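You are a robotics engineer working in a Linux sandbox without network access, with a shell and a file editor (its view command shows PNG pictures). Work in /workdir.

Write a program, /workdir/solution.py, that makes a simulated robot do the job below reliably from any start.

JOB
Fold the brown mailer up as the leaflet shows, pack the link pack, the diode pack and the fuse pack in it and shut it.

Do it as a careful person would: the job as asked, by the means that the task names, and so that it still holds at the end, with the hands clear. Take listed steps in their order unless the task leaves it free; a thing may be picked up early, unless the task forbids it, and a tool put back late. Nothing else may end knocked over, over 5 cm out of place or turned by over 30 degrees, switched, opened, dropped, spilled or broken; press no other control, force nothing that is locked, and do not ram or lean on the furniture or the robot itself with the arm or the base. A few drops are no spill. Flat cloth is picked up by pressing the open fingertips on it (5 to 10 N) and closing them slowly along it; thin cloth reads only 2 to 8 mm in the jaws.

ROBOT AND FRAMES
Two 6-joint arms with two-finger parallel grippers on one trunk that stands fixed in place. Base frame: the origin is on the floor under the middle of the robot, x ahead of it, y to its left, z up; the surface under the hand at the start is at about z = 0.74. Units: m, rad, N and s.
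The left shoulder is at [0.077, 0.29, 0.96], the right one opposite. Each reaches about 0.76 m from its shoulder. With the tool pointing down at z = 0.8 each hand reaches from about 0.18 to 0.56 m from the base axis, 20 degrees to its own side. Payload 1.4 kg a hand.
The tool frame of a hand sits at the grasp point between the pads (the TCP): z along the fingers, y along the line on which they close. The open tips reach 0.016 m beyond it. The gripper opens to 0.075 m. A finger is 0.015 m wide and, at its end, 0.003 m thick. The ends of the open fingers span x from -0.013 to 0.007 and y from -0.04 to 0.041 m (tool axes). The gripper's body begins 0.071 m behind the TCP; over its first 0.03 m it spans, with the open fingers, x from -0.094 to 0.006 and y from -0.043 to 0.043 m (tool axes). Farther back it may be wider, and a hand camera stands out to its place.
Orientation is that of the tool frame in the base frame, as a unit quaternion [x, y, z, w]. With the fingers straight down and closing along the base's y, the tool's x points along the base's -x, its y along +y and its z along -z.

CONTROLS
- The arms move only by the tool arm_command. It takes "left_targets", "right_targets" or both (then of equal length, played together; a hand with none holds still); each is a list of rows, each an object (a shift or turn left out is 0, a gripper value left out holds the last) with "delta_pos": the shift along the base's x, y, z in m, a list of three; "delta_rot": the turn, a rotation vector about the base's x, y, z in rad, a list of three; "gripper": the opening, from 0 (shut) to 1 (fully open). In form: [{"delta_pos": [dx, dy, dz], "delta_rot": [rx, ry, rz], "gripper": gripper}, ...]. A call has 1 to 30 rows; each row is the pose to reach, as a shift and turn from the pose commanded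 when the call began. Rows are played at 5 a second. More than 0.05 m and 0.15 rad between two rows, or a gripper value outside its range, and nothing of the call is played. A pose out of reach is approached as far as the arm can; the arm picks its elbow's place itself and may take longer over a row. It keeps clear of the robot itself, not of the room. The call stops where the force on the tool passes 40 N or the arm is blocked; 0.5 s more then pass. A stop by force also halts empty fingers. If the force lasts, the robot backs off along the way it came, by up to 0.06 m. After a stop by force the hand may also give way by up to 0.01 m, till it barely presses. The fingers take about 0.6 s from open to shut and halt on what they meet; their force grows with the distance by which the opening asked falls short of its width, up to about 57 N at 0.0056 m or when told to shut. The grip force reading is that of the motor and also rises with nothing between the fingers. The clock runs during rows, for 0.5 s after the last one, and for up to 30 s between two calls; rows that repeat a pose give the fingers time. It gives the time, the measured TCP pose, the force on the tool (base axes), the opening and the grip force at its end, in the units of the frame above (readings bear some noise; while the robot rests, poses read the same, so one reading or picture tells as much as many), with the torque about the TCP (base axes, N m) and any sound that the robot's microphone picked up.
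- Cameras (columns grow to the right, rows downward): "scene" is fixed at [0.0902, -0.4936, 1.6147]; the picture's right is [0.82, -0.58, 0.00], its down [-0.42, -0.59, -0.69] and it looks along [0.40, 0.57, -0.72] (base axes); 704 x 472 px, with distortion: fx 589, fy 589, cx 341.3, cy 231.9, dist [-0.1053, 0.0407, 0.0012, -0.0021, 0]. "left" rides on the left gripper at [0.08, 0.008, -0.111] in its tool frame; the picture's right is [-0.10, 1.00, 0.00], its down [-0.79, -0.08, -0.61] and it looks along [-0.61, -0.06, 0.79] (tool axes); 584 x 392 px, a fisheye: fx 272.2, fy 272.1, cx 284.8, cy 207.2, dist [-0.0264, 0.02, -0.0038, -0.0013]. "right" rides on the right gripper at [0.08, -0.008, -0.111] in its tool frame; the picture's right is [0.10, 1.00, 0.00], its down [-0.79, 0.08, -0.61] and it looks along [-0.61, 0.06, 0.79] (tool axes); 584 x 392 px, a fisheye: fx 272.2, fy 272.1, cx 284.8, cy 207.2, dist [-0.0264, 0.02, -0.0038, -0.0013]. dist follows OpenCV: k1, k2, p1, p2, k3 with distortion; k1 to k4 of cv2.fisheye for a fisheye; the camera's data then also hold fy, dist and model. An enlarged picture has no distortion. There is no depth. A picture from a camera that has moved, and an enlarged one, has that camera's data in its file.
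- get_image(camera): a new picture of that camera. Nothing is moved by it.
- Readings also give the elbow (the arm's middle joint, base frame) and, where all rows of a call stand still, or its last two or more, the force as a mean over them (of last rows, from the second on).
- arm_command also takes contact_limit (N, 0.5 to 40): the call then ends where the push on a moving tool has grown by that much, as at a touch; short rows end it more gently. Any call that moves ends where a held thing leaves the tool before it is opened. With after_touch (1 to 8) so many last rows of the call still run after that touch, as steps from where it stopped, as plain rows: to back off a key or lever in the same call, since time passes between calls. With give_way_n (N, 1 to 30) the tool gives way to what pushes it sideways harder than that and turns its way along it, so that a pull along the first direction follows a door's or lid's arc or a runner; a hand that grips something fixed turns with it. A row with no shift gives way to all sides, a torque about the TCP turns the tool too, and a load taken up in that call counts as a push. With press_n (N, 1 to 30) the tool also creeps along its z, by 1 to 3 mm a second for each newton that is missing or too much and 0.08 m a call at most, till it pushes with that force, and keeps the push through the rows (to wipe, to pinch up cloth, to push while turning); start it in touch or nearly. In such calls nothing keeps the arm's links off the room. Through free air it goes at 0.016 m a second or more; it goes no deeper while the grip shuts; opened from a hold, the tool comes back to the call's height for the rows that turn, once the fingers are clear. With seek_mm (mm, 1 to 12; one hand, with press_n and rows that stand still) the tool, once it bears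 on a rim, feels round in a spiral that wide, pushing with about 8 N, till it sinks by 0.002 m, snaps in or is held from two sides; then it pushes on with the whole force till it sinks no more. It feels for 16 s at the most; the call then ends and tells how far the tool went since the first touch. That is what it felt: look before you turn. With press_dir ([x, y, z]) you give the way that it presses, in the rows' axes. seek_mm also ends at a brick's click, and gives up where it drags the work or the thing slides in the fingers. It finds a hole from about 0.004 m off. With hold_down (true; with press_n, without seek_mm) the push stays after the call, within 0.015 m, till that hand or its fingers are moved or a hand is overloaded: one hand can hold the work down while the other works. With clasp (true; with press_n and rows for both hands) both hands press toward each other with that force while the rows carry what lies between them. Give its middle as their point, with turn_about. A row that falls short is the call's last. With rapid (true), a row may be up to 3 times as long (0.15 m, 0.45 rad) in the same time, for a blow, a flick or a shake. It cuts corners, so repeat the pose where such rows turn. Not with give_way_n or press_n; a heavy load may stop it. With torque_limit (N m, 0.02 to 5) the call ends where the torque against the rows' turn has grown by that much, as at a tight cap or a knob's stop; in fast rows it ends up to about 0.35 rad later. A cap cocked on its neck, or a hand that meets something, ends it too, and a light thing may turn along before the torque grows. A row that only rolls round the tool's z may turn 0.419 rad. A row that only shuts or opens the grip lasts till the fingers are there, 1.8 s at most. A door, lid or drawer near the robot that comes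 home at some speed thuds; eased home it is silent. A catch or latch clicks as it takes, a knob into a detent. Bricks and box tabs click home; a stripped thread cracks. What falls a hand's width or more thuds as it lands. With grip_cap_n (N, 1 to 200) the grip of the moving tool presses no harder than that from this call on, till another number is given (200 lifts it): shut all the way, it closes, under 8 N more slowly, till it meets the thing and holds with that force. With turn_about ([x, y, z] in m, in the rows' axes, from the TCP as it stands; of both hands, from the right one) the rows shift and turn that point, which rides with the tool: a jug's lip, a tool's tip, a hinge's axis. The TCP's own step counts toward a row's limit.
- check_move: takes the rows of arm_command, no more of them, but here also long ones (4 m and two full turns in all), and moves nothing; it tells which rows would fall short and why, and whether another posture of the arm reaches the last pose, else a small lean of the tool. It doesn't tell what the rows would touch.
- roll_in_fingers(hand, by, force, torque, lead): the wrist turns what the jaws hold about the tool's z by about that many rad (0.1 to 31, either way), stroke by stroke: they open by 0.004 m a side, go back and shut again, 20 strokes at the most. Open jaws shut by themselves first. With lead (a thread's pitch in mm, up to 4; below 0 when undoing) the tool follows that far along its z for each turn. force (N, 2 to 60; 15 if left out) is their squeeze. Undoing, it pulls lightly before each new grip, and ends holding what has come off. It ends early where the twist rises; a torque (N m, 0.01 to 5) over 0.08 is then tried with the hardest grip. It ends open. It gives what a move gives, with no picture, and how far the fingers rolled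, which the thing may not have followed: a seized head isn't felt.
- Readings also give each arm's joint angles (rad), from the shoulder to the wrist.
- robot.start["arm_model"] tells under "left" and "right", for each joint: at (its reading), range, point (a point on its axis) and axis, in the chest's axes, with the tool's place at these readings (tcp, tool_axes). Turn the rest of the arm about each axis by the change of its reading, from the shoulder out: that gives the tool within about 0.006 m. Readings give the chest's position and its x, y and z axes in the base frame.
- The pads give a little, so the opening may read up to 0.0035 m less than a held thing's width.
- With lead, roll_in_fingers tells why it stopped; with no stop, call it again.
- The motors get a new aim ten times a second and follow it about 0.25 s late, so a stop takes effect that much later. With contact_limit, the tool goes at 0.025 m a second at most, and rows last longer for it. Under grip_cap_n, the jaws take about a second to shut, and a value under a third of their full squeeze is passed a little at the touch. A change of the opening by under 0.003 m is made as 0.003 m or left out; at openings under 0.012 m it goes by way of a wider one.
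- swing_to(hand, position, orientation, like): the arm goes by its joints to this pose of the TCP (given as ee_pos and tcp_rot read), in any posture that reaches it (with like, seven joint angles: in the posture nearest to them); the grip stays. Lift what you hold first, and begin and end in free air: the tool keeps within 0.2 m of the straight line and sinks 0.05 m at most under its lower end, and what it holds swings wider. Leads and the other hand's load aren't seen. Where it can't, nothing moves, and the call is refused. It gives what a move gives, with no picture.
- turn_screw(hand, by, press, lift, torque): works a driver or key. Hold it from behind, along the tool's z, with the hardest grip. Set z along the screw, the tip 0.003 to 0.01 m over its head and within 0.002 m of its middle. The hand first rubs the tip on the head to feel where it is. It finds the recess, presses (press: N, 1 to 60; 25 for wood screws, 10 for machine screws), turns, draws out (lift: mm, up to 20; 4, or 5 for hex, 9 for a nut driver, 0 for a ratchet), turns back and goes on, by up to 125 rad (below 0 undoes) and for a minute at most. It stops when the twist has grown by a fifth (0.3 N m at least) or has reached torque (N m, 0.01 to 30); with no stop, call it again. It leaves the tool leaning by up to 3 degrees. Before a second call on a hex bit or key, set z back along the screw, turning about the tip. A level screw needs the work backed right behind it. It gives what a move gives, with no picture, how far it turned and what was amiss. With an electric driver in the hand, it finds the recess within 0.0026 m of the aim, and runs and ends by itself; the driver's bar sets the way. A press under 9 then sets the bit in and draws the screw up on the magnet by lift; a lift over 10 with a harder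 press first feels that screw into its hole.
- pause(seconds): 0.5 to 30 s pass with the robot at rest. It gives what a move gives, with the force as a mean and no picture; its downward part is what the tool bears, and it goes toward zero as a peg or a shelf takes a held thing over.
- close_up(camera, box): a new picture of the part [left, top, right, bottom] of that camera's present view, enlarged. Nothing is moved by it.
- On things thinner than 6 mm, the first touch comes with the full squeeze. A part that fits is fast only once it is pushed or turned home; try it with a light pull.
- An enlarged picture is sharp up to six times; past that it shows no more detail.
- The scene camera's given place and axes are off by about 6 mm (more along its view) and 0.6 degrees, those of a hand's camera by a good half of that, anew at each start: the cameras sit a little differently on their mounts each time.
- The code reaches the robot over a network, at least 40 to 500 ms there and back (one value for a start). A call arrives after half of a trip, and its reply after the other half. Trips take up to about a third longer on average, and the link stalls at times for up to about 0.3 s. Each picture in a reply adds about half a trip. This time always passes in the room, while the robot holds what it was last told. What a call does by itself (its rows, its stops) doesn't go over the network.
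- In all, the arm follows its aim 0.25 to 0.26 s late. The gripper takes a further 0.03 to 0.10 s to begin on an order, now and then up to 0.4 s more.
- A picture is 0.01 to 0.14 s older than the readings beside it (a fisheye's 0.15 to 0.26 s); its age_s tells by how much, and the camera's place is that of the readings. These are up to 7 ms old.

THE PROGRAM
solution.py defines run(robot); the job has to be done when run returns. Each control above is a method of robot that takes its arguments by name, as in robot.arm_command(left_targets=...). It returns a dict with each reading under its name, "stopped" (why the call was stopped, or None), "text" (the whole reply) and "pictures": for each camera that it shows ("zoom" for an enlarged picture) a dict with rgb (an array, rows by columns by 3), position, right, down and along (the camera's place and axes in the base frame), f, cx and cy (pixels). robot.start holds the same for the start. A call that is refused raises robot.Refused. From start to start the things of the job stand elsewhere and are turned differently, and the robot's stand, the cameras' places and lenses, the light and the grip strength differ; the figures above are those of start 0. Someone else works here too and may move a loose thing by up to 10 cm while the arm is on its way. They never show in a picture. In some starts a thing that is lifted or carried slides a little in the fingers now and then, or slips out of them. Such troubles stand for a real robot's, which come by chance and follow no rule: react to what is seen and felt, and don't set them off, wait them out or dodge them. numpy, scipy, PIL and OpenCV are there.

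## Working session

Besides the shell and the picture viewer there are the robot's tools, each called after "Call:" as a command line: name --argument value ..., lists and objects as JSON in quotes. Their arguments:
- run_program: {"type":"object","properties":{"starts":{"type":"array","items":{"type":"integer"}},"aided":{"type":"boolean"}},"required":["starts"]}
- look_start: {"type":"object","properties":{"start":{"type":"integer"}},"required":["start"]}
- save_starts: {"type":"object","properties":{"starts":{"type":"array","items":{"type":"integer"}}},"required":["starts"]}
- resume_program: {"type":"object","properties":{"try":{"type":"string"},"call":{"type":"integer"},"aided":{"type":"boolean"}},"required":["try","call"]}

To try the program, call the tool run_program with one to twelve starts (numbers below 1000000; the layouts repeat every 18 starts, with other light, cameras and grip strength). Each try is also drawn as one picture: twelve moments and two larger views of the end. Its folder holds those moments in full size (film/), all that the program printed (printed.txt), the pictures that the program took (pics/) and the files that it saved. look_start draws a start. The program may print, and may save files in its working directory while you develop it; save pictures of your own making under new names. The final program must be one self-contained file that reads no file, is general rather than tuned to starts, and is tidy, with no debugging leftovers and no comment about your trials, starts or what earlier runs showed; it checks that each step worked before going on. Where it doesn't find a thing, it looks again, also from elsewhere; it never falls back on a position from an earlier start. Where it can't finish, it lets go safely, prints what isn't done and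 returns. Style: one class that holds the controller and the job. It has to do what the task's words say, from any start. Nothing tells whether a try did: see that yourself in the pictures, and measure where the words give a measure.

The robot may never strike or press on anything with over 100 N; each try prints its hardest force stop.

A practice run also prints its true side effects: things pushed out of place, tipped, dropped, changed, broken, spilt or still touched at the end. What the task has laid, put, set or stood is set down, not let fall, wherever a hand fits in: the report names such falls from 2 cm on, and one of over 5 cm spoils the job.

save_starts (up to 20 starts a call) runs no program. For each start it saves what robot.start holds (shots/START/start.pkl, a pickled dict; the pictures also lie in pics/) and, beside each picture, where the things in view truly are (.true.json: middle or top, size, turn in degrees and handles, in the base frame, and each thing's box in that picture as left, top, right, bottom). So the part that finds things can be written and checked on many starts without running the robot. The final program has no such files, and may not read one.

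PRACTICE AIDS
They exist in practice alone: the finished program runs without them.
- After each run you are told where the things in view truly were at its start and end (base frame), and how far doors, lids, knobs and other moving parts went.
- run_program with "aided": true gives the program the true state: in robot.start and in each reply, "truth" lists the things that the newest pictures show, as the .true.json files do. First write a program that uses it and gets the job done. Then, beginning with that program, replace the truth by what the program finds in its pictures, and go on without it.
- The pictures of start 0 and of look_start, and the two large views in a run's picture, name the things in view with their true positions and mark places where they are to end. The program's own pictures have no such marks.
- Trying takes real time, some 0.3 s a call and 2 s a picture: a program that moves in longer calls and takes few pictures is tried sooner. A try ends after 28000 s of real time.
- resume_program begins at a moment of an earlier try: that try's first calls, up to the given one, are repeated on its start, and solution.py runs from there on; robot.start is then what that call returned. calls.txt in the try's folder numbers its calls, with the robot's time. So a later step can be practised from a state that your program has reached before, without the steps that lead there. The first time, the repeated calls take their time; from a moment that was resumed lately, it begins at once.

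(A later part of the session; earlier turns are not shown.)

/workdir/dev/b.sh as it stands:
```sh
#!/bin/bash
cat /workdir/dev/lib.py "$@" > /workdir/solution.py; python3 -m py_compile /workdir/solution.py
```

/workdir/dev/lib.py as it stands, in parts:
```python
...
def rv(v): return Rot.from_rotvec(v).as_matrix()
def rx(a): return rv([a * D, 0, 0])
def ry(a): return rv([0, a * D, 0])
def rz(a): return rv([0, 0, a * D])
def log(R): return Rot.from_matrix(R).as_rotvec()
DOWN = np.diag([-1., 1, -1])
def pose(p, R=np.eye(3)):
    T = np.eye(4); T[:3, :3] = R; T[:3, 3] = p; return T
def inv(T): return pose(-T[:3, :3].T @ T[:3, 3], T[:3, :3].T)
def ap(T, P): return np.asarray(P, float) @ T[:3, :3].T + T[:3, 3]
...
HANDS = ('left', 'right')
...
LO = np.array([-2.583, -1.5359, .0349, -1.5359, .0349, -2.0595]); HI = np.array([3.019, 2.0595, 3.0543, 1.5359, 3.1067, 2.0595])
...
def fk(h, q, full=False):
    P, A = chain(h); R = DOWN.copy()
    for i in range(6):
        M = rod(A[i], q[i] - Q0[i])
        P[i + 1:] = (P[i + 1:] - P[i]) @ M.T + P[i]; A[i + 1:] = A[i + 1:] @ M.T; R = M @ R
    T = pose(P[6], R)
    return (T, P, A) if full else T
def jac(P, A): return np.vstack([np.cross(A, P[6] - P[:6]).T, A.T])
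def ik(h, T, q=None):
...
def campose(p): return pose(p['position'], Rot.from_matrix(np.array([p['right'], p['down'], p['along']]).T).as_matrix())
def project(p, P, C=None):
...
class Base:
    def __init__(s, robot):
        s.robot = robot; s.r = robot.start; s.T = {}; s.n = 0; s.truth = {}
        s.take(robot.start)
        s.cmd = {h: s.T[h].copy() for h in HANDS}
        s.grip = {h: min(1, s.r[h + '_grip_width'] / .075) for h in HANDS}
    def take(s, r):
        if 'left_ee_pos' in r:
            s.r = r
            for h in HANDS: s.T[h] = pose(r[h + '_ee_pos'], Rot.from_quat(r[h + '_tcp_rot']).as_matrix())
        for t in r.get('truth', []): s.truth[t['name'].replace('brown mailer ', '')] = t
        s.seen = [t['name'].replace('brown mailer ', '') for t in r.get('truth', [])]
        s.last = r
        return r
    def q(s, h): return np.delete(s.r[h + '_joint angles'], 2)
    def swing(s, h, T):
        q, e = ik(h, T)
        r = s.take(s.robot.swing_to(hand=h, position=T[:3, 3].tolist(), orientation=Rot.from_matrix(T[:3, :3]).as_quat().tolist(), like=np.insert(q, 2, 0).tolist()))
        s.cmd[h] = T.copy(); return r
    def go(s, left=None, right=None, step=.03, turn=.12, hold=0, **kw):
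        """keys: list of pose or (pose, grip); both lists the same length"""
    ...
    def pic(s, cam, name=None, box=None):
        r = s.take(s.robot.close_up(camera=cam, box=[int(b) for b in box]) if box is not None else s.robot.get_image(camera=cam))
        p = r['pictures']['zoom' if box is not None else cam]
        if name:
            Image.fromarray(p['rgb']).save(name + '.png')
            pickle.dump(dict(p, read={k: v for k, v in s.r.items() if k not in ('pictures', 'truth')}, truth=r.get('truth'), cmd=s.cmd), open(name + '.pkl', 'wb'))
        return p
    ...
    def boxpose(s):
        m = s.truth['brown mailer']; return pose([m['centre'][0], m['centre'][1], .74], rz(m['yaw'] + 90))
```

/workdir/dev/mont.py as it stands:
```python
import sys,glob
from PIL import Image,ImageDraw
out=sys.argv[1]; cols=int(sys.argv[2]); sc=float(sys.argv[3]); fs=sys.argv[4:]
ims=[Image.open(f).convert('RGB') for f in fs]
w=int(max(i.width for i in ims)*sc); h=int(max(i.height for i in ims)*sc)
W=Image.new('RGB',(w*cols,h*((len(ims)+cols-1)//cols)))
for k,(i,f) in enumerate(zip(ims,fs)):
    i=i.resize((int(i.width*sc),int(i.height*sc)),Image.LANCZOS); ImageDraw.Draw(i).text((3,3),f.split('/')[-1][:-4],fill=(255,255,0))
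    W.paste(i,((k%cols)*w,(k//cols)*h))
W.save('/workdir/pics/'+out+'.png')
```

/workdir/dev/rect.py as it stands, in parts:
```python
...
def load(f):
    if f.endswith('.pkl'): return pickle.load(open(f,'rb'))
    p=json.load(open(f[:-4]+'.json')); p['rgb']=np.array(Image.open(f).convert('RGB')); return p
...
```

View /workdir/pics/m.png

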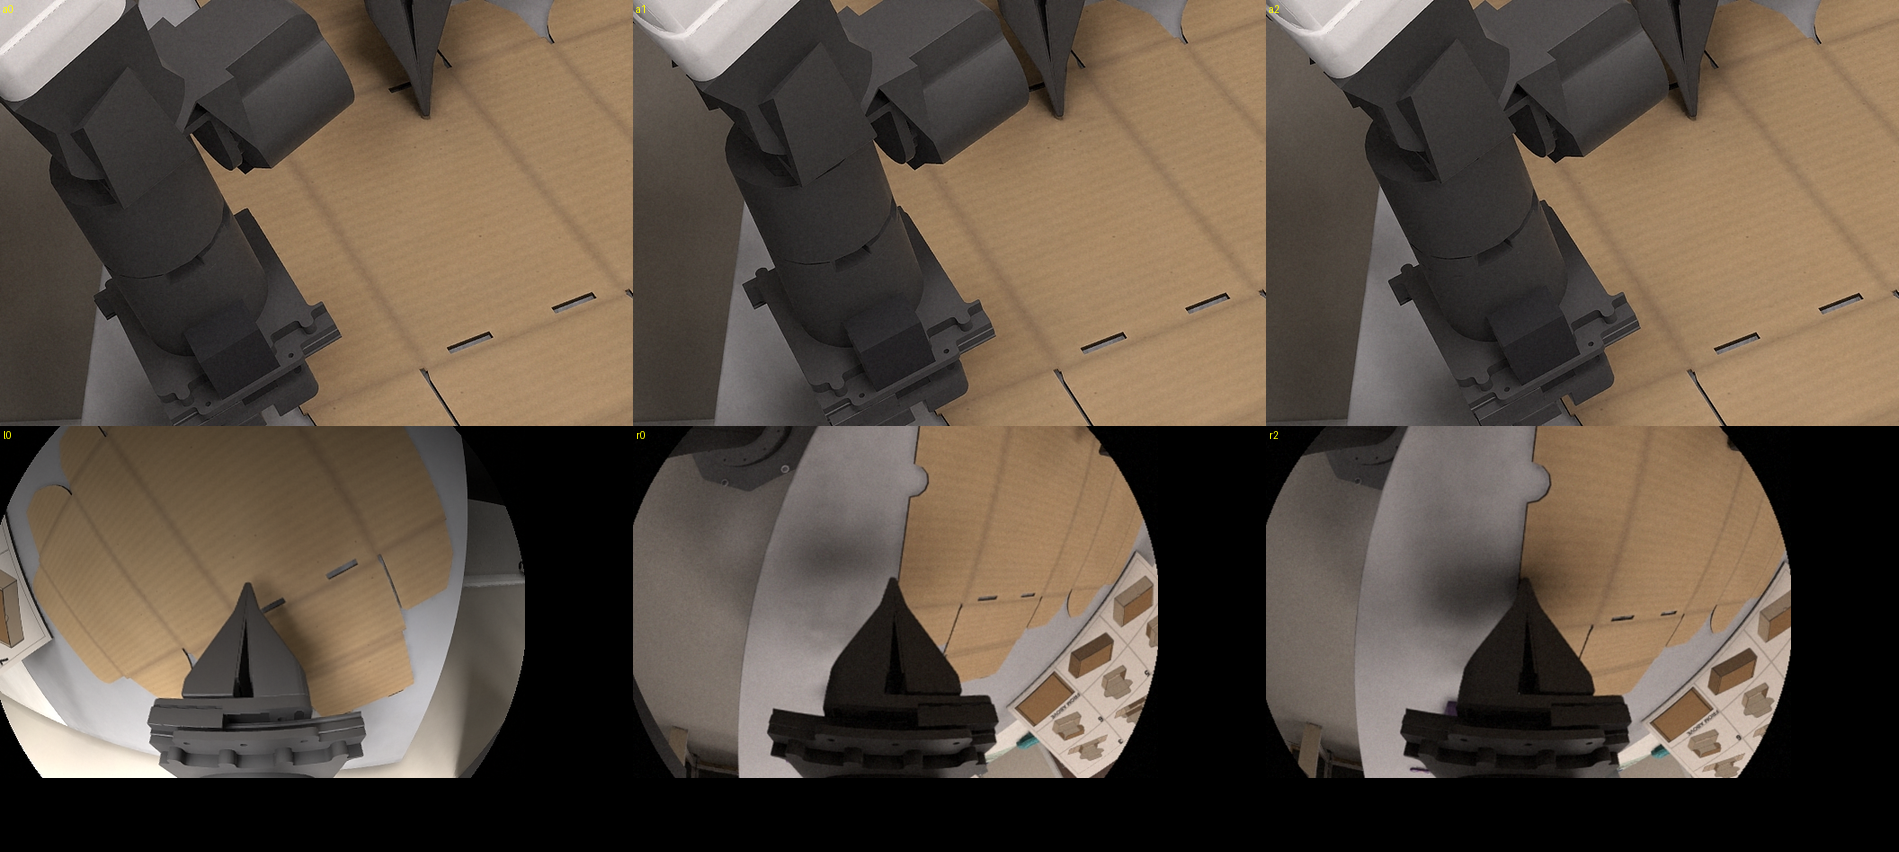

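```bash
cd /workdir; python3 - <<'EOF'
s=open('dev/lib.py').read()
s=s.replace("""        s.last = r
        return r
""","""        s.last = r
        return r
    def note(s, tag=''):
        s.log.append(dict(tag=tag, cmd={h: s.cmd[h].copy() for h in HANDS}, read={k: v for k, v in s.r.items() if k not in ('pictures', 'truth', 'text', 'arm_model')}, truth=dict(s.truth), seen=list(s.seen)))
    def save(s): pickle.dump(s.log, open('log.pkl', 'wb'))
""").replace("s.n = 0;","s.n = 0; s.log = [];")
open('dev/lib.py','w').write(s)
EOF
cat > dev/e3.py <<'EOF'
def run(robot):
    s=Base(robot); s.scene=robot.start['pictures']['scene']
    B=s.boxpose(); rng=np.random.default_rng(int(B[0,3]*1000))
    park={'left':pose([.30,.28,1.0],DOWN),'right':pose([.30,-.34,1.0],DOWN)}
    s.swing('right',park['right'])
    for h in HANDS:
        sg=1 if h=='left' else -1
        k=0
        while k<16:
            R=rx(-sg*rng.uniform(-15,35))@ry(rng.uniform(-35,15))@rz(rng.uniform(-100,100))@DOWN
            T=B@pose([rng.uniform(-.08,.16),sg*rng.uniform(-.05,.13),rng.uniform(.06,.14)],R)
            q,e=ik(h,T)
            if e>1e-4 or (q-LO).min()<.15 or (HI-q).min()<.15 or ap(T,[-.04,0,-.2])[1]>B[1,3]+.24 or ap(T,[-.04,0,-.2])[0]<.25: continue
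            try: s.swing(h,T)
            except robot.Refused as e:
                print('refused',e); continue
            s.note('swing '+h)
            s.go(**{h:(T,1 if k%4==0 else 0)},hold=2); s.note('hold '+h)
            if k%2==0:
                for j in range(3):
                    dq=rng.choice([-1,1],6)*np.array([.04,.04,.05,.1,.1,.1])
                    if j==2: dq*=0
                    T2=fk(h,q+dq)
                    if T2[2,3]<.785: continue
                    s.go(**{h:T2},step=.008,turn=.04,hold=2); s.note('step '+h)
            s.pic(h,f'{h}{k:02d}'); k+=1
        s.swing(h,park[h])
    s.save()
EOF
dev/b.sh dev/e3.py
```

```text
(no output)
```

Call:
run_program --starts '[0,4]' --aided true

```text
start 0: the program ran to its end; ended at 226 s after 145 calls; force stops 0; side effects: none; picture: runs/005_start0/film.png
truly, at the start (base frame, m): brown mailer middle [0.42, 0.045, 0.741], turned -96.0 degrees; link pack middle [0.505, -0.244, 0.748], turned 4.0 degrees; brown mailer inside top [0.424, 0.045, 0.743], turned -96.0 degrees; diode pack middle [0.607, -0.185, 0.748], turned 57.0 degrees; fuse pack middle [0.552, 0.317, 0.748], turned -154.0 degrees; brown mailer left front ear middle [0.346, 0.178, 0.741], turned to -0.0 degrees (shut 90.0, open 0.0); brown mailer front wall middle [0.332, 0.054, 0.741], turned to 0.0 degrees (shut 90.0, open 0.0); brown mailer left outer wall middle [0.434, 0.181, 0.741], turned to -0.0 degrees (shut 90.0, open 0.0); brown mailer left wall top middle [0.438, 0.216, 0.741], turned to 0.0 degrees (shut 90.0, open 0.0); brown mailer left inner wall middle [0.441, 0.251, 0.741], turned to 0.0 degrees (shut 90.0, open 0.0); brown mailer right front ear middle [0.321, -0.07, 0.741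], turned to -0.0 degrees (shut 90.0, open 0.0); two-stud strip middle [0.36, -0.405, 0.745], turned -5.0 degrees; brown mailer left back ear middle [0.52, 0.161, 0.741], turned to 0.0 degrees (shut 90.0, open 0.0); brown mailer back wall middle [0.509, 0.036, 0.741], turned to -0.0 degrees (shut 90.0, open 0.0); brown mailer right outer wall middle [0.407, -0.09, 0.741], turned to -0.0 degrees (shut 90.0, open 0.0); three-stud strip middle [0.4, -0.35, 0.745], turned 1.0 degrees
truly, at the end (base frame, m): brown mailer middle [0.42, 0.045, 0.741], turned -96.0 degrees; link pack middle [0.505, -0.244, 0.748], turned 4.0 degrees; brown mailer inside top [0.424, 0.045, 0.743], turned -96.0 degrees; diode pack middle [0.607, -0.185, 0.748], turned 57.0 degrees; fuse pack middle [0.552, 0.317, 0.748], turned -154.0 degrees; two-stud strip middle [0.36, -0.405, 0.745], turned -5.0 degrees; four-stud strip middle [0.38, -0.3, 0.745], turned -3.0 degrees; three-stud strip middle [0.4, -0.35, 0.745], turned 1.0 degrees; brown mailer left front ear middle [0.346, 0.178, 0.741], turned to -0.0 degrees (shut 90.0, open 0.0); brown mailer left inner wall middle [0.441, 0.251, 0.741], turned to 0.0 degrees (shut 90.0, open 0.0); orange riser middle [0.45, -0.4, 0.745], turned -86.0 degrees; brown mailer left wall top middle [0.438, 0.216, 0.741], turned to 0.0 degrees (shut 90.0, open 0.0); brown mailer left outer wall middle [0.434, 0.181, 0.741], turned to -0.0 degrees (shut 90.0, open 0.0); brown mailer right inner wall middle [0.399, -0.161, 0.741], turned to 0.0 degrees (shut 90.0, open 0.0); brown mailer front wall middle [0.332, 0.054, 0.741], turned to 0.0 degrees (shut 90.0, open 0.0); brown mailer right wall top middle [0.403, -0.126, 0.741], turned to 0.0 degrees (shut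 90.0, open 0.0)
truly, parts that move: brown mailer left front ear turns from 90 (shut) to 0 (open) degrees: -0 at the start, -0 to -0 on the way, -0 at the end; brown mailer front wall turns from 90 (shut) to 0 (open) degrees: 0 at the start, 0 to 0 on the way, 0 at the end; brown mailer left outer wall turns from 90 (shut) to 0 (open) degrees: -0 at the start, -0 to -0 on the way, -0 at the end; brown mailer left wall top turns from 90 (shut) to 0 (open) degrees: 0 at the start, 0 to 0 on the way, 0 at the end; brown mailer left inner wall turns from 90 (shut) to 0 (open) degrees: 0 at the start, 0 to 0 on the way, 0 at the end; brown mailer right front ear turns from 90 (shut) to 0 (open) degrees: -0 at the start, -0 to -0 on the way, -0 at the end; brown mailer left back ear turns from 90 (shut) to 0 (open) degrees: 0 at the start, 0 to 0 on the way, 0 at the end; brown mailer back wall turns from 90 (shut) to 0 (open) degrees: -0 at the start, -0 to -0 on the way, -0 at the end

start 4: the program ran to its end; ended at 206 s after 146 calls; force stops 0; side effects: none; picture: runs/005_start4/film.png
truly, at the start (base frame, m): brown mailer middle [0.346, 0.033, 0.741], turned -117.0 degrees; link pack middle [0.377, -0.234, 0.748], turned -134.0 degrees; brown mailer inside top [0.349, 0.031, 0.743], turned -117.0 degrees; diode pack middle [0.509, -0.245, 0.748], turned 23.0 degrees; fuse pack middle [0.454, 0.343, 0.748], turned 64.0 degrees; brown mailer right outer wall middle [0.284, -0.088, 0.741], turned to -0.0 degrees (shut 90.0, open 0.0); brown mailer right wall top middle [0.267, -0.12, 0.741], turned to 0.0 degrees (shut 90.0, open 0.0); brown mailer right back ear middle [0.367, -0.118, 0.741], turned to 0.0 degrees (shut 90.0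, open 0.0); brown mailer right inner wall middle [0.251, -0.152, 0.741], turned to 0.0 degrees (shut 90.0, open 0.0); brown mailer left front ear middle [0.324, 0.184, 0.741], turned to -0.0 degrees (shut 90.0, open 0.0); brown mailer right front ear middle [0.211, -0.039, 0.741], turned to -0.0 degrees (shut 90.0, open 0.0); brown mailer front wall middle [0.266, 0.073, 0.741], turned to 0.0 degrees (shut 90.0, open 0.0); brown mailer left outer wall middle [0.407, 0.154, 0.741], turned to -0.0 degrees (shut 90.0, open 0.0); brown mailer right lid wing middle [0.45, -0.151, 0.741], turned to 0.0 degrees (shut 90.0, open 0.0); brown mailer back wall middle [0.425, -0.008, 0.741], turned to -0.0 degrees (shut 90.0, open 0.0); brown mailer left wall top middle [0.424, 0.186, 0.741], turned to 0.0 degrees (shut 90.0, open 0.0)
truly, at the end (base frame, m): brown mailer middle [0.346, 0.033, 0.741], turned -117.0 degrees; link pack middle [0.377, -0.234, 0.748], turned -134.0 degrees; brown mailer inside top [0.349, 0.031, 0.743], turned -117.0 degrees; diode pack middle [0.509, -0.245, 0.748], turned 23.0 degrees; fuse pack middle [0.454, 0.343, 0.748], turned 64.0 degrees; four-stud strip middle [0.28, -0.35, 0.745], turned -3.0 degrees; three-stud strip middle [0.3, -0.4, 0.745], turned 1.0 degrees; orange riser middle [0.35, -0.45, 0.745], turned -86.0 degrees; brown mailer left front ear middle [0.324, 0.184, 0.741], turned to -0.0 degrees (shut 90.0, open 0.0); two-stud strip middle [0.26, -0.455, 0.745], turned -5.0 degrees; five-stud strip middle [0.45, -0.365, 0.745], turned 2.0 degrees; brown mailer left inner wall middle [0.44, 0.217, 0.741], turned to 0.0 degrees (shut 90.0, open 0.0); brown mailer left wall top middle [0.424, 0.186, 0.741], turned to 0.0 degrees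 (shut 90.0, open 0.0); orange riser middle [0.44, -0.44, 0.745], turned -95.0 degrees; brown mailer left outer wall middle [0.407, 0.154, 0.741], turned to -0.0 degrees (shut 90.0, open 0.0); brown mailer right inner wall middle [0.251, -0.152, 0.741], turned to 0.0 degrees (shut 90.0, open 0.0)
truly, parts that move: brown mailer right outer wall turns from 90 (shut) to 0 (open) degrees: -0 at the start, -0 to -0 on the way, -0 at the end; brown mailer right wall top turns from 90 (shut) to 0 (open) degrees: 0 at the start, 0 to 0 on the way, 0 at the end; brown mailer right back ear turns from 90 (shut) to 0 (open) degrees: 0 at the start, 0 to 0 on the way, 0 at the end; brown mailer right inner wall turns from 90 (shut) to 0 (open) degrees: 0 at the start, 0 to 0 on the way, 0 at the end; brown mailer left front ear turns from 90 (shut) to 0 (open) degrees: -0 at the start, -0 to -0 on the way, -0 at the end; brown mailer right front ear turns from 90 (shut) to 0 (open) degrees: -0 at the start, -0 to -0 on the way, -0 at the end; brown mailer front wall turns from 90 (shut) to 0 (open) degrees: 0 at the start, 0 to 0 on the way, 0 at the end; brown mailer left outer wall turns from 90 (shut) to 0 (open) degrees: -0 at the start, -0 to -0 on the way, -0 at the end
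```

```bash
cd /workdir; cat > dev/an1.py <<'EOF'
import sys; sys.path.insert(0,'/workdir/dev')
from lib import *
for run in ['005_start0','005_start4']:
  L=pickle.load(open(f'runs/{run}/log.pkl','rb'))
  for h in HANDS:
    prev=None; E=[];S=[];TQ=[];TG=[];FKE=[]
    for l in L:
        if not l['tag'].endswith(h): continue
        r=l['read']; q=np.delete(r[h+'_joint angles'],2); qc,e=ik(h,l['cmd'][h],q)
        T,P,A=fk(h,q,True); tau=jac(P,A).T@np.r_[r[h+'_contact_force'],r[h+'_wrist_torque']]
        FKE.append(T[:3,3]-r[h+'_ee_pos'])
        if prev is not None and l['tag'].startswith('step'):
            E.append(q-qc);S.append(qc-prev);TQ.append(tau)
        if l['tag'].startswith('hold'): TG.append(np.r_[q-qc,tau])
        prev=q
    E=np.array(E);S=np.array(S);TQ=np.array(TQ);TG=np.array(TG)
    print(run,h,'fk err',np.abs(FKE).max(0))
    for j in range(6):
        m=np.abs(S[:,j])>(.03 if j<3 else .06)
        c=np.linalg.lstsq(np.c_[np.sign(S[m,j]),np.ones(m.sum())],E[m,j],rcond=None)[0]
        res=E[m,j]-np.sign(S[m,j])*c[0]-c[1]
        ee=np.r_[E[:,j],TG[:,j]];tt=np.r_[TQ[:,j],TG[:,6+j]]
        k=np.polyfit(ee,tt,1)
        print(f' j{j+1} dead={c[0]:.4f} bias={c[1]:.4f} res={res.std():.4f} kp={k[0]:.1f} off={k[1]:.2f} tres={(tt-np.polyval(k,ee)).std():.3f}  swing|err|max={np.abs(TG[:,j]).max():.4f}')
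EOF
python3 dev/an1.py; R=runs/005_start4;  python3 dev/mont.py m 4 0.7 $R/left0[0-5].png $R/right0[0-5].png
```

```text
005_start0 left fk err [0.0006 0.0008 0.0007]
 j1 dead=-0.0060 bias=0.0001 res=0.0013 kp=30.3 off=0.08 tres=0.467  swing|err|max=0.0067
 j2 dead=-0.0335 bias=0.0061 res=0.0012 kp=0.9 off=0.23 tres=0.924  swing|err|max=0.0310
 j3 dead=-0.0156 bias=0.0001 res=0.0048 kp=89.5 off=0.10 tres=0.814  swing|err|max=0.0259
 j4 dead=-0.0129 bias=0.0014 res=0.0041 kp=-35.7 off=0.23 tres=1.082  swing|err|max=0.0229
 j5 dead=-0.0139 bias=0.0011 res=0.0037 kp=6.0 off=0.01 tres=0.189  swing|err|max=0.0178
 j6 dead=-0.0140 bias=-0.0002 res=0.0024 kp=4.2 off=-0.02 tres=0.156  swing|err|max=0.0175
005_start0 right fk err [0.0007 0.0007 0.0007]
 j1 dead=-0.0061 bias=-0.0001 res=0.0020 kp=27.1 off=0.01 tres=0.382  swing|err|max=0.0102
 j2 dead=-0.0292 bias=0.0039 res=0.0047 kp=-13.4 off=0.30 tres=0.972  swing|err|max=0.0349
 j3 dead=-0.0137 bias=0.0027 res=0.0046 kp=114.1 off=-0.17 tres=1.075  swing|err|max=0.0225
 j4 dead=-0.0155 bias=0.0017 res=0.0047 kp=-6.9 off=0.12 tres=1.586  swing|err|max=0.0222
 j5 dead=-0.0162 bias=-0.0003 res=0.0030 kp=5.1 off=0.01 tres=0.171  swing|err|max=0.0249
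 j6 dead=-0.0132 bias=-0.0000 res=0.0026 kp=8.3 off=0.00 tres=0.200  swing|err|max=0.0174
005_start4 left fk err [0.0007 0.0007 0.0009]
 j1 dead=-0.0059 bias=-0.0003 res=0.0019 kp=40.0 off=-0.11 tres=0.456  swing|err|max=0.0060
 j2 dead=-0.0259 bias=0.0042 res=0.0031 kp=-1.3 off=0.16 tres=0.679  swing|err|max=0.0364
 j3 dead=-0.0153 bias=0.0051 res=0.0069 kp=88.0 off=-0.03 tres=0.676  swing|err|max=0.0235
 j4 dead=-0.0147 bias=-0.0012 res=0.0060 kp=-6.0 off=0.14 tres=1.114  swing|err|max=0.0225
 j5 dead=-0.0131 bias=-0.0003 res=0.0038 kp=7.7 off=0.08 tres=0.197  swing|err|max=0.0146
 j6 dead=-0.0150 bias=-0.0005 res=0.0026 kp=7.3 off=0.02 tres=0.129  swing|err|max=0.0183
005_start4 right fk err [0.0006 0.0005 0.0009]
 j1 dead=-0.0074 bias=-0.0011 res=0.0041 kp=19.2 off=-0.03 tres=0.428  swing|err|max=0.0113
 j2 dead=-0.0261 bias=0.0036 res=0.0048 kp=-17.2 off=0.26 tres=0.532  swing|err|max=0.0333
 j3 dead=-0.0142 bias=0.0011 res=0.0063 kp=111.8 off=0.04 tres=0.722  swing|err|max=0.0198
 j4 dead=-0.0130 bias=0.0012 res=0.0047 kp=-27.0 off=0.23 tres=1.223  swing|err|max=0.0181
 j5 dead=-0.0159 bias=-0.0053 res=0.0156 kp=3.0 off=0.04 tres=0.165  swing|err|max=0.0284
 j6 dead=-0.0109 bias=0.0035 res=0.0100 kp=3.2 off=-0.01 tres=0.122  swing|err|max=0.0266
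```

View /workdir/pics/m.png

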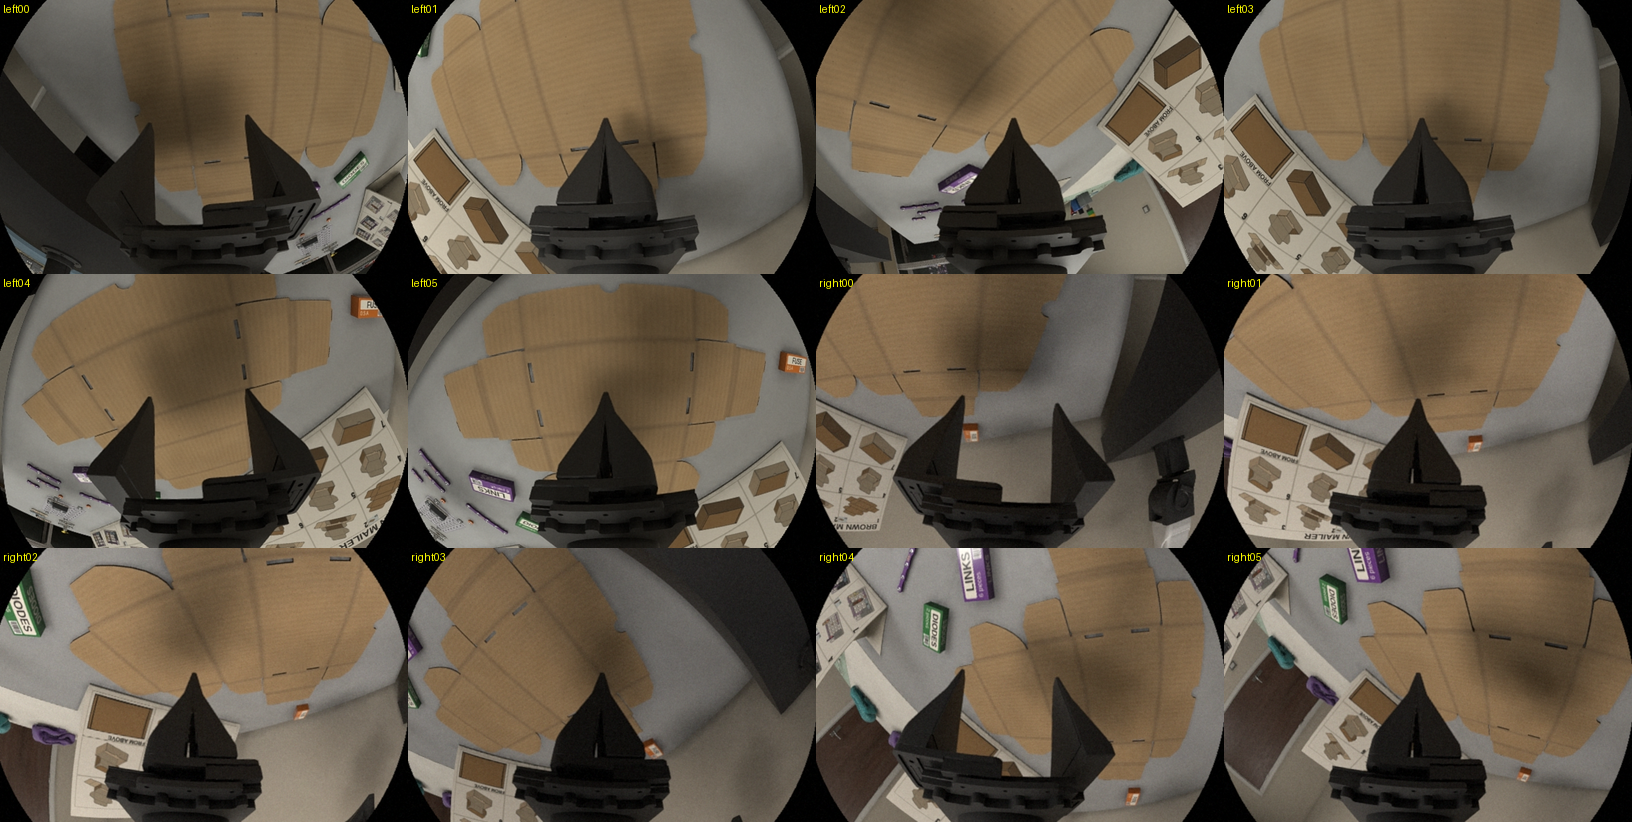

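```bash
cd /workdir; cat > dev/flat.py <<'EOF'
import sys,glob; sys.path.insert(0,'/workdir/dev')
from lib import *
from rect import load
from scipy.ndimage import map_coordinates
half=[(-121.5,0),(-121.5,100),(-119,100),(-117.5,126),(-103,152.5),(-64,152.5),(-59.5,148),(-57.5,150),(-57.5,168.3),(-54,168.3),(-54,175),(-51,237.5),(51,237.5),(54,175),(54,168.3),(57.5,168.3),(57.5,150),(59.5,148),(64,152.5),(103,152.5),(117.5,126),(119,100),(121.5,100),(122,92),(123,92),(124,100),(130,115),(145,131),(168,147),(204,147),(223,92),(230.5,92),(230.5,87.5),(268.5,87.5),(278.5,84.8),(285.8,77.5),(288.5,67.5),(288.5,0)]
OUT=np.array(half+[(x,-y) for x,y in half[::-1][1:-1]])/1000
def samples(poly,step=.006):
    P=[];N=[]
    for a,b in zip(poly,np.roll(poly,-1,0)):
        L=np.linalg.norm(b-a)
        if L<.012: continue
        n=max(1,int((L-.006)/step)); d=(b-a)/L
        for t in (np.arange(n)+.5)/n*(L-.006)+.003:
            P.append(a+d*t);N.append([-d[1],d[0]])
    return np.array(P),np.array(N)
SP,SN=samples(OUT); k=~((SP[:,0]<-.12)&(np.abs(SP[:,1])<.014)); SP=np.c_[SP[k],np.full(k.sum(),.003)];SN=np.c_[SN[k],np.zeros(k.sum())]
def perturb(C,x): return C@pose(x[:3],rv(x[3:]))
def fit(p,B,C0,dbg=None):
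    im=cv2.GaussianBlur(p['rgb'].astype(np.float32),(0,0),.7)
    lum=im.mean(2); br=(im[...,0]-im[...,2])
    lb=cv2.GaussianBlur(lum,(0,0),4); 
    dark=cv2.dilate((cv2.morphologyEx((lum<.42*np.percentile(lum,75)).astype(np.uint8),cv2.MORPH_OPEN,np.ones((4,4)))),np.ones((7,7)))
    sc=np.percentile(br,90)
    C=C0.copy(); W=ap(B,SP); W2=ap(B,SP+.001*SN)
    for rng in [36,30,24,16,10,6,4,3,3]:
        uv=project(p,W,C); tang=project(p,ap(B,SP+.001*np.cross([0,0,1],SN)),C)-uv; n=np.c_[tang[:,1],-tang[:,0]]; n/=np.linalg.norm(n,axis=1,keepdims=True)
        n*=np.sign(((project(p,W2,C)-uv)*n).sum(1))[:,None]
        t=np.arange(-rng-2,rng+2.01,.5); Q=uv[:,None]+t[None,:,None]*n[:,None]
        v=map_coordinates(br,[Q[...,1],Q[...,0]],order=1,cval=np.nan); dk=map_coordinates(dark,[Q[...,1],Q[...,0]],order=0,cval=1)
        g=v[:,:-4]-v[:,4:]; g[(dk[:,:-4]>0)|(dk[:,4:]>0)]=0; g=np.nan_to_num(g); tt=t[2:-2]
        j=np.argmax(g*np.exp(-.5*(tt/rng)**2),1); i=np.arange(len(j)); ok=(g[i,j]>.18*sc)&(j>0)&(j<len(tt)-1)
        j=np.clip(j,1,len(tt)-2); a,b,c=g[i,j-1],g[i,j],g[i,j+1]; d=tt[j]+.25*np.clip((a-c)/np.minimum(a-2*b+c,-1e-6),-2,2)
        tgt=uv+d[:,None]*n
        for it in range(4):
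            u0=project(p,W,C); r=((tgt-u0)*n).sum(1); J=np.stack([((project(p,W,perturb(C,1e-5*e))-u0)*n).sum(1)/1e-5 for e in np.eye(6)],1)
            w=ok/(1+(r/(rng/5))**2); pr=np.r_[[1/.01**2]*3,[1/.08**2]*3]*(rng/2)**2
            X=inv(C0)@C; x0=np.r_[X[:3,3],log(X[:3,:3])]
            H=J.T@(w[:,None]*J)+np.diag(pr); C=perturb(C,np.linalg.solve(H,J.T@(w*r)-pr*x0))
    good=ok&(np.abs(r)<1.5)
    if dbg is not None:
        o=p['rgb'].copy()
        for u,gd in zip(project(p,W,C),good): cv2.circle(o,(int(round(u[0])),int(round(u[1]))),1,(0,255,0) if gd else (255,0,0),-1)
        Image.fromarray(o).save(dbg)
    return C,dict(n=good.sum(),rms=r[good].std(),idx=np.where(good)[0],tgt=tgt[good],nrm=n[good],cov=np.linalg.inv(H))
if __name__=='__main__':
  for run in sys.argv[1:]:
    res=[]
    for f in sorted(glob.glob(f'runs/{run}/[lr][ei]*[0-9].pkl')):
        p=load(f); m=[t for t in p['truth'] if t['name']=='brown mailer'][0]; B=pose([*m['centre'][:2],.74],rz(m['yaw']+90)); h='left' if 'left' in f else 'right'
        C0=campose(p); C,info=fit(p,B,C0,'/tmp/'+f.split('/')[-1][:-4]+'.png')
        T=pose(p['read'][h+'_ee_pos'],Rot.from_quat(p['read'][h+'_tcp_rot']).as_matrix()); Tt=C@inv(C0)@T
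        print(f[-11:-4],info['n'],round(info['rms'],2),'tcp',np.round(1000*(Tt-T)[:3,3],1),'rot',np.round(log(C[:3,:3]@C0[:3,:3].T)/D,1))
        res.append(dict(h=h,p={k:v for k,v in p.items() if k!='rgb'},B=B,C=C,C0=C0,T=T,**info))
    pickle.dump(res,open(f'runs/{run}/fits.pkl','wb'))
EOF
python3 dev/flat.py 005_start0 005_start4; python3 dev/mont.py m 4 0.7 /tmp/left0[0-3].png /tmp/right0[0-3].png
```

```text
/left00 125 0.35 tcp [ 4.8  2.7 -0.1] rot [-1.7 -1.2 -1.5]
/left01 160 0.42 tcp [ 2.6 -2.7 -1.5] rot [-2.2 -0.2 -1.7]
/left02 136 0.32 tcp [-1.1  0.7 -4.1] rot [-0.8  1.3 -2.5]
/left03 49 0.3 tcp [ 0.1  5.6 -3.1] rot [ 0.7 -0.6 -2.7]
/left04 101 0.36 tcp [-0.1  4.6 -4.9] rot [-0.7  1.7 -2.3]
/left05 130 0.34 tcp [-0.9  2.5 -8.5] rot [ 0.6  1.9 -3.3]
/left06 107 0.43 tcp [-0.7 -0.9 -3.3] rot [-1.   0.4 -3.1]
/left07 179 0.44 tcp [-0.8  1.6 -3.8] rot [-0.5  1.  -3.1]
/left08 95 0.31 tcp [1.9 0.7 0.2] rot [-1.1 -0.7 -2.4]
/left09 98 0.32 tcp [ 0.6  2.8 -1.3] rot [-0.  -0.5 -2.6]
/left10 142 0.4 tcp [4.7 0.8 1.1] rot [-2.1 -1.7 -1.7]
/left11 133 0.45 tcp [ 1.3 -0.8  0.7] rot [-1.2 -0.8 -2.2]
/left12 160 0.47 tcp [ 0.4  0.5 -3.6] rot [-0.5  1.3 -2.9]
/left13 140 0.33 tcp [-2.9  0.2 -2.5] rot [-1.3  0.2 -3. ]
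/left14 121 0.35 tcp [ 0.6  0.8 -1.4] rot [-1.4 -1.4 -2.2]
/left15 104 0.4 tcp [-0.2 -0.5 -3.2] rot [-1.   0.6 -3.2]
right00 102 0.26 tcp [ 0.2 -3.5 -7.5] rot [-1.7  0.6  1.2]
right01 135 0.35 tcp [ 0.9 -4.9 -8.3] rot [-1.8  1.2  0.9]
right02 148 0.47 tcp [ 1.9 -5.3 -6.8] rot [-1.6  0.9  1.1]
right03 106 0.4 tcp [ 2.3 -8.5 -5.9] rot [-0.8  0.7  1. ]
right04 137 0.38 tcp [ 0.3 -3.4 -7.9] rot [-1.6  1.   1.2]
right05 144 0.41 tcp [ 4.4 -6.3 -6.2] rot [-1.1  0.6  0.8]
right06 88 0.36 tcp [ 2.2 -6.2 -7.7] rot [-1.4  1.3  0.8]
right07 100 0.35 tcp [ 2.8 -8.3 -6.1] rot [-0.8  1.1  0.8]
right08 121 0.35 tcp [ 1.9 -6.8 -5.1] rot [-1.3  1.2  1.2]
right09 97 0.4 tcp [ 2.1 -5.6 -7.2] rot [-2.2  1.5  0.8]
right10 129 0.37 tcp [ 1.5 -7.2 -8.1] rot [-2.1  1.4  1.1]
right11 159 0.35 tcp [ 2.  -3.6 -6.5] rot [-1.2  0.7  0.8]
right12 164 0.4 tcp [ 3.7 -6.6 -6. ] rot [-2.4  0.8  1.2]
right13 130 0.31 tcp [ 3.6 -8.6 -6.5] rot [-1.9  1.1  1. ]
right14 102 0.34 tcp [ 1.7 -4.1 -6.1] rot [-1.4  1.4  1.2]
right15 114 0.38 tcp [ 3.9 -7.9 -9.6] rot [-2.1  0.9  0.8]
/left00 92 0.33 tcp [ 6.5 -0.9  1.2] rot [ 1.3  0.9 -5.5]
/left01 112 0.31 tcp [-1.8  5.9 -0.3] rot [ 1.1 -0.5 -5.6]
/left02 115 0.38 tcp [5.  2.7 0.8] rot [ 3.3 -0.6 -5.2]
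/left03 108 0.31 tcp [-2.5  5.6 -1. ] rot [ 1.8  0.4 -5.7]
/left04 127 0.4 tcp [6.7 6.1 1.8] rot [ 1.8  0.9 -5.4]
/left05 159 0.47 tcp [9.5 5.4 2.1] rot [ 0.1  0.9 -5.5]
/left06 124 0.32 tcp [-0.   8.1 -4. ] rot [ 4.1 -0.1 -4.5]
/left07 119 0.35 tcp [4.7 2.5 1.8] rot [ 2.7 -0.6 -5.2]
/left08 103 0.33 tcp [-0.   8.6 -4.5] rot [ 5.   0.1 -4.3]
/left09 117 0.41 tcp [7.7 4.9 2.1] rot [ 2.7  0.6 -5.1]
/left10 92 0.33 tcp [-2.3  4.5 -1.8] rot [ 1.6 -0.8 -4.7]
/left11 136 0.34 tcp [4.4 0.4 1.5] rot [ 1.8 -1.2 -4.8]
/left12 78 0.34 tcp [ 0.1 11.5 -9.5] rot [ 1.7 -0.3 -4.9]
/left13 92 0.35 tcp [ 4.9  8.1 -3.2] rot [ 1.3 -0.9 -5. ]
/left14 150 0.4 tcp [ 7.6  4.1 -0.1] rot [-1.7 -1.5 -4.7]
/left15 111 0.37 tcp [-1.9  6.3 -1.2] rot [ 2.6  1.8 -5.2]
right00 88 0.34 tcp [-5.1 -0.5 -0.2] rot [-1.5 -3.8  1.2]
right01 111 0.23 tcp [-5.2  0.2  1.3] rot [-2.1 -3.3  0.9]
right02 139 0.33 tcp [-7.6  1.6  1.5] rot [-2.7 -2.9  1.1]
right03 149 0.3 tcp [-6.8  3.1  2.5] rot [-1.2 -3.6  2.4]
right04 156 0.31 tcp [-4.7  4.2  4.9] rot [-2.  -2.6  2.3]
right05 152 0.32 tcp [-6.7  2.5  4.3] rot [-2.2 -2.7  1. ]
right06 122 0.3 tcp [-6.   3.2  3.5] rot [-1.6 -3.2  2.1]
right07 124 0.33 tcp [-6.6  0.9  2.2] rot [-2.5 -2.9  1.3]
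right08 153 0.3 tcp [-7.6  2.9  1.4] rot [-2.4 -3.1  0.5]
right09 157 0.4 tcp [-3.5  5.1  2.6] rot [-2.6 -3.2  0.9]
right10 104 0.39 tcp [-2.6  8.   6.5] rot [-2.3 -2.5  1.3]
right11 129 0.39 tcp [-8.8  9.3  2.1] rot [-1.8 -2.8  2.1]
right12 131 0.36 tcp [-8.2  1.7  1.5] rot [-1.6 -3.4  2. ]
right13 118 0.43 tcp [-4.4  6.7  2. ] rot [-2.4 -2.9  1.4]
right14 76 0.35 tcp [-1.5  7.   5.5] rot [-2.8 -2.   0.8]
right15 165 0.34 tcp [-6.4  5.3  2.6] rot [-1.6 -3.6  1.8]
```

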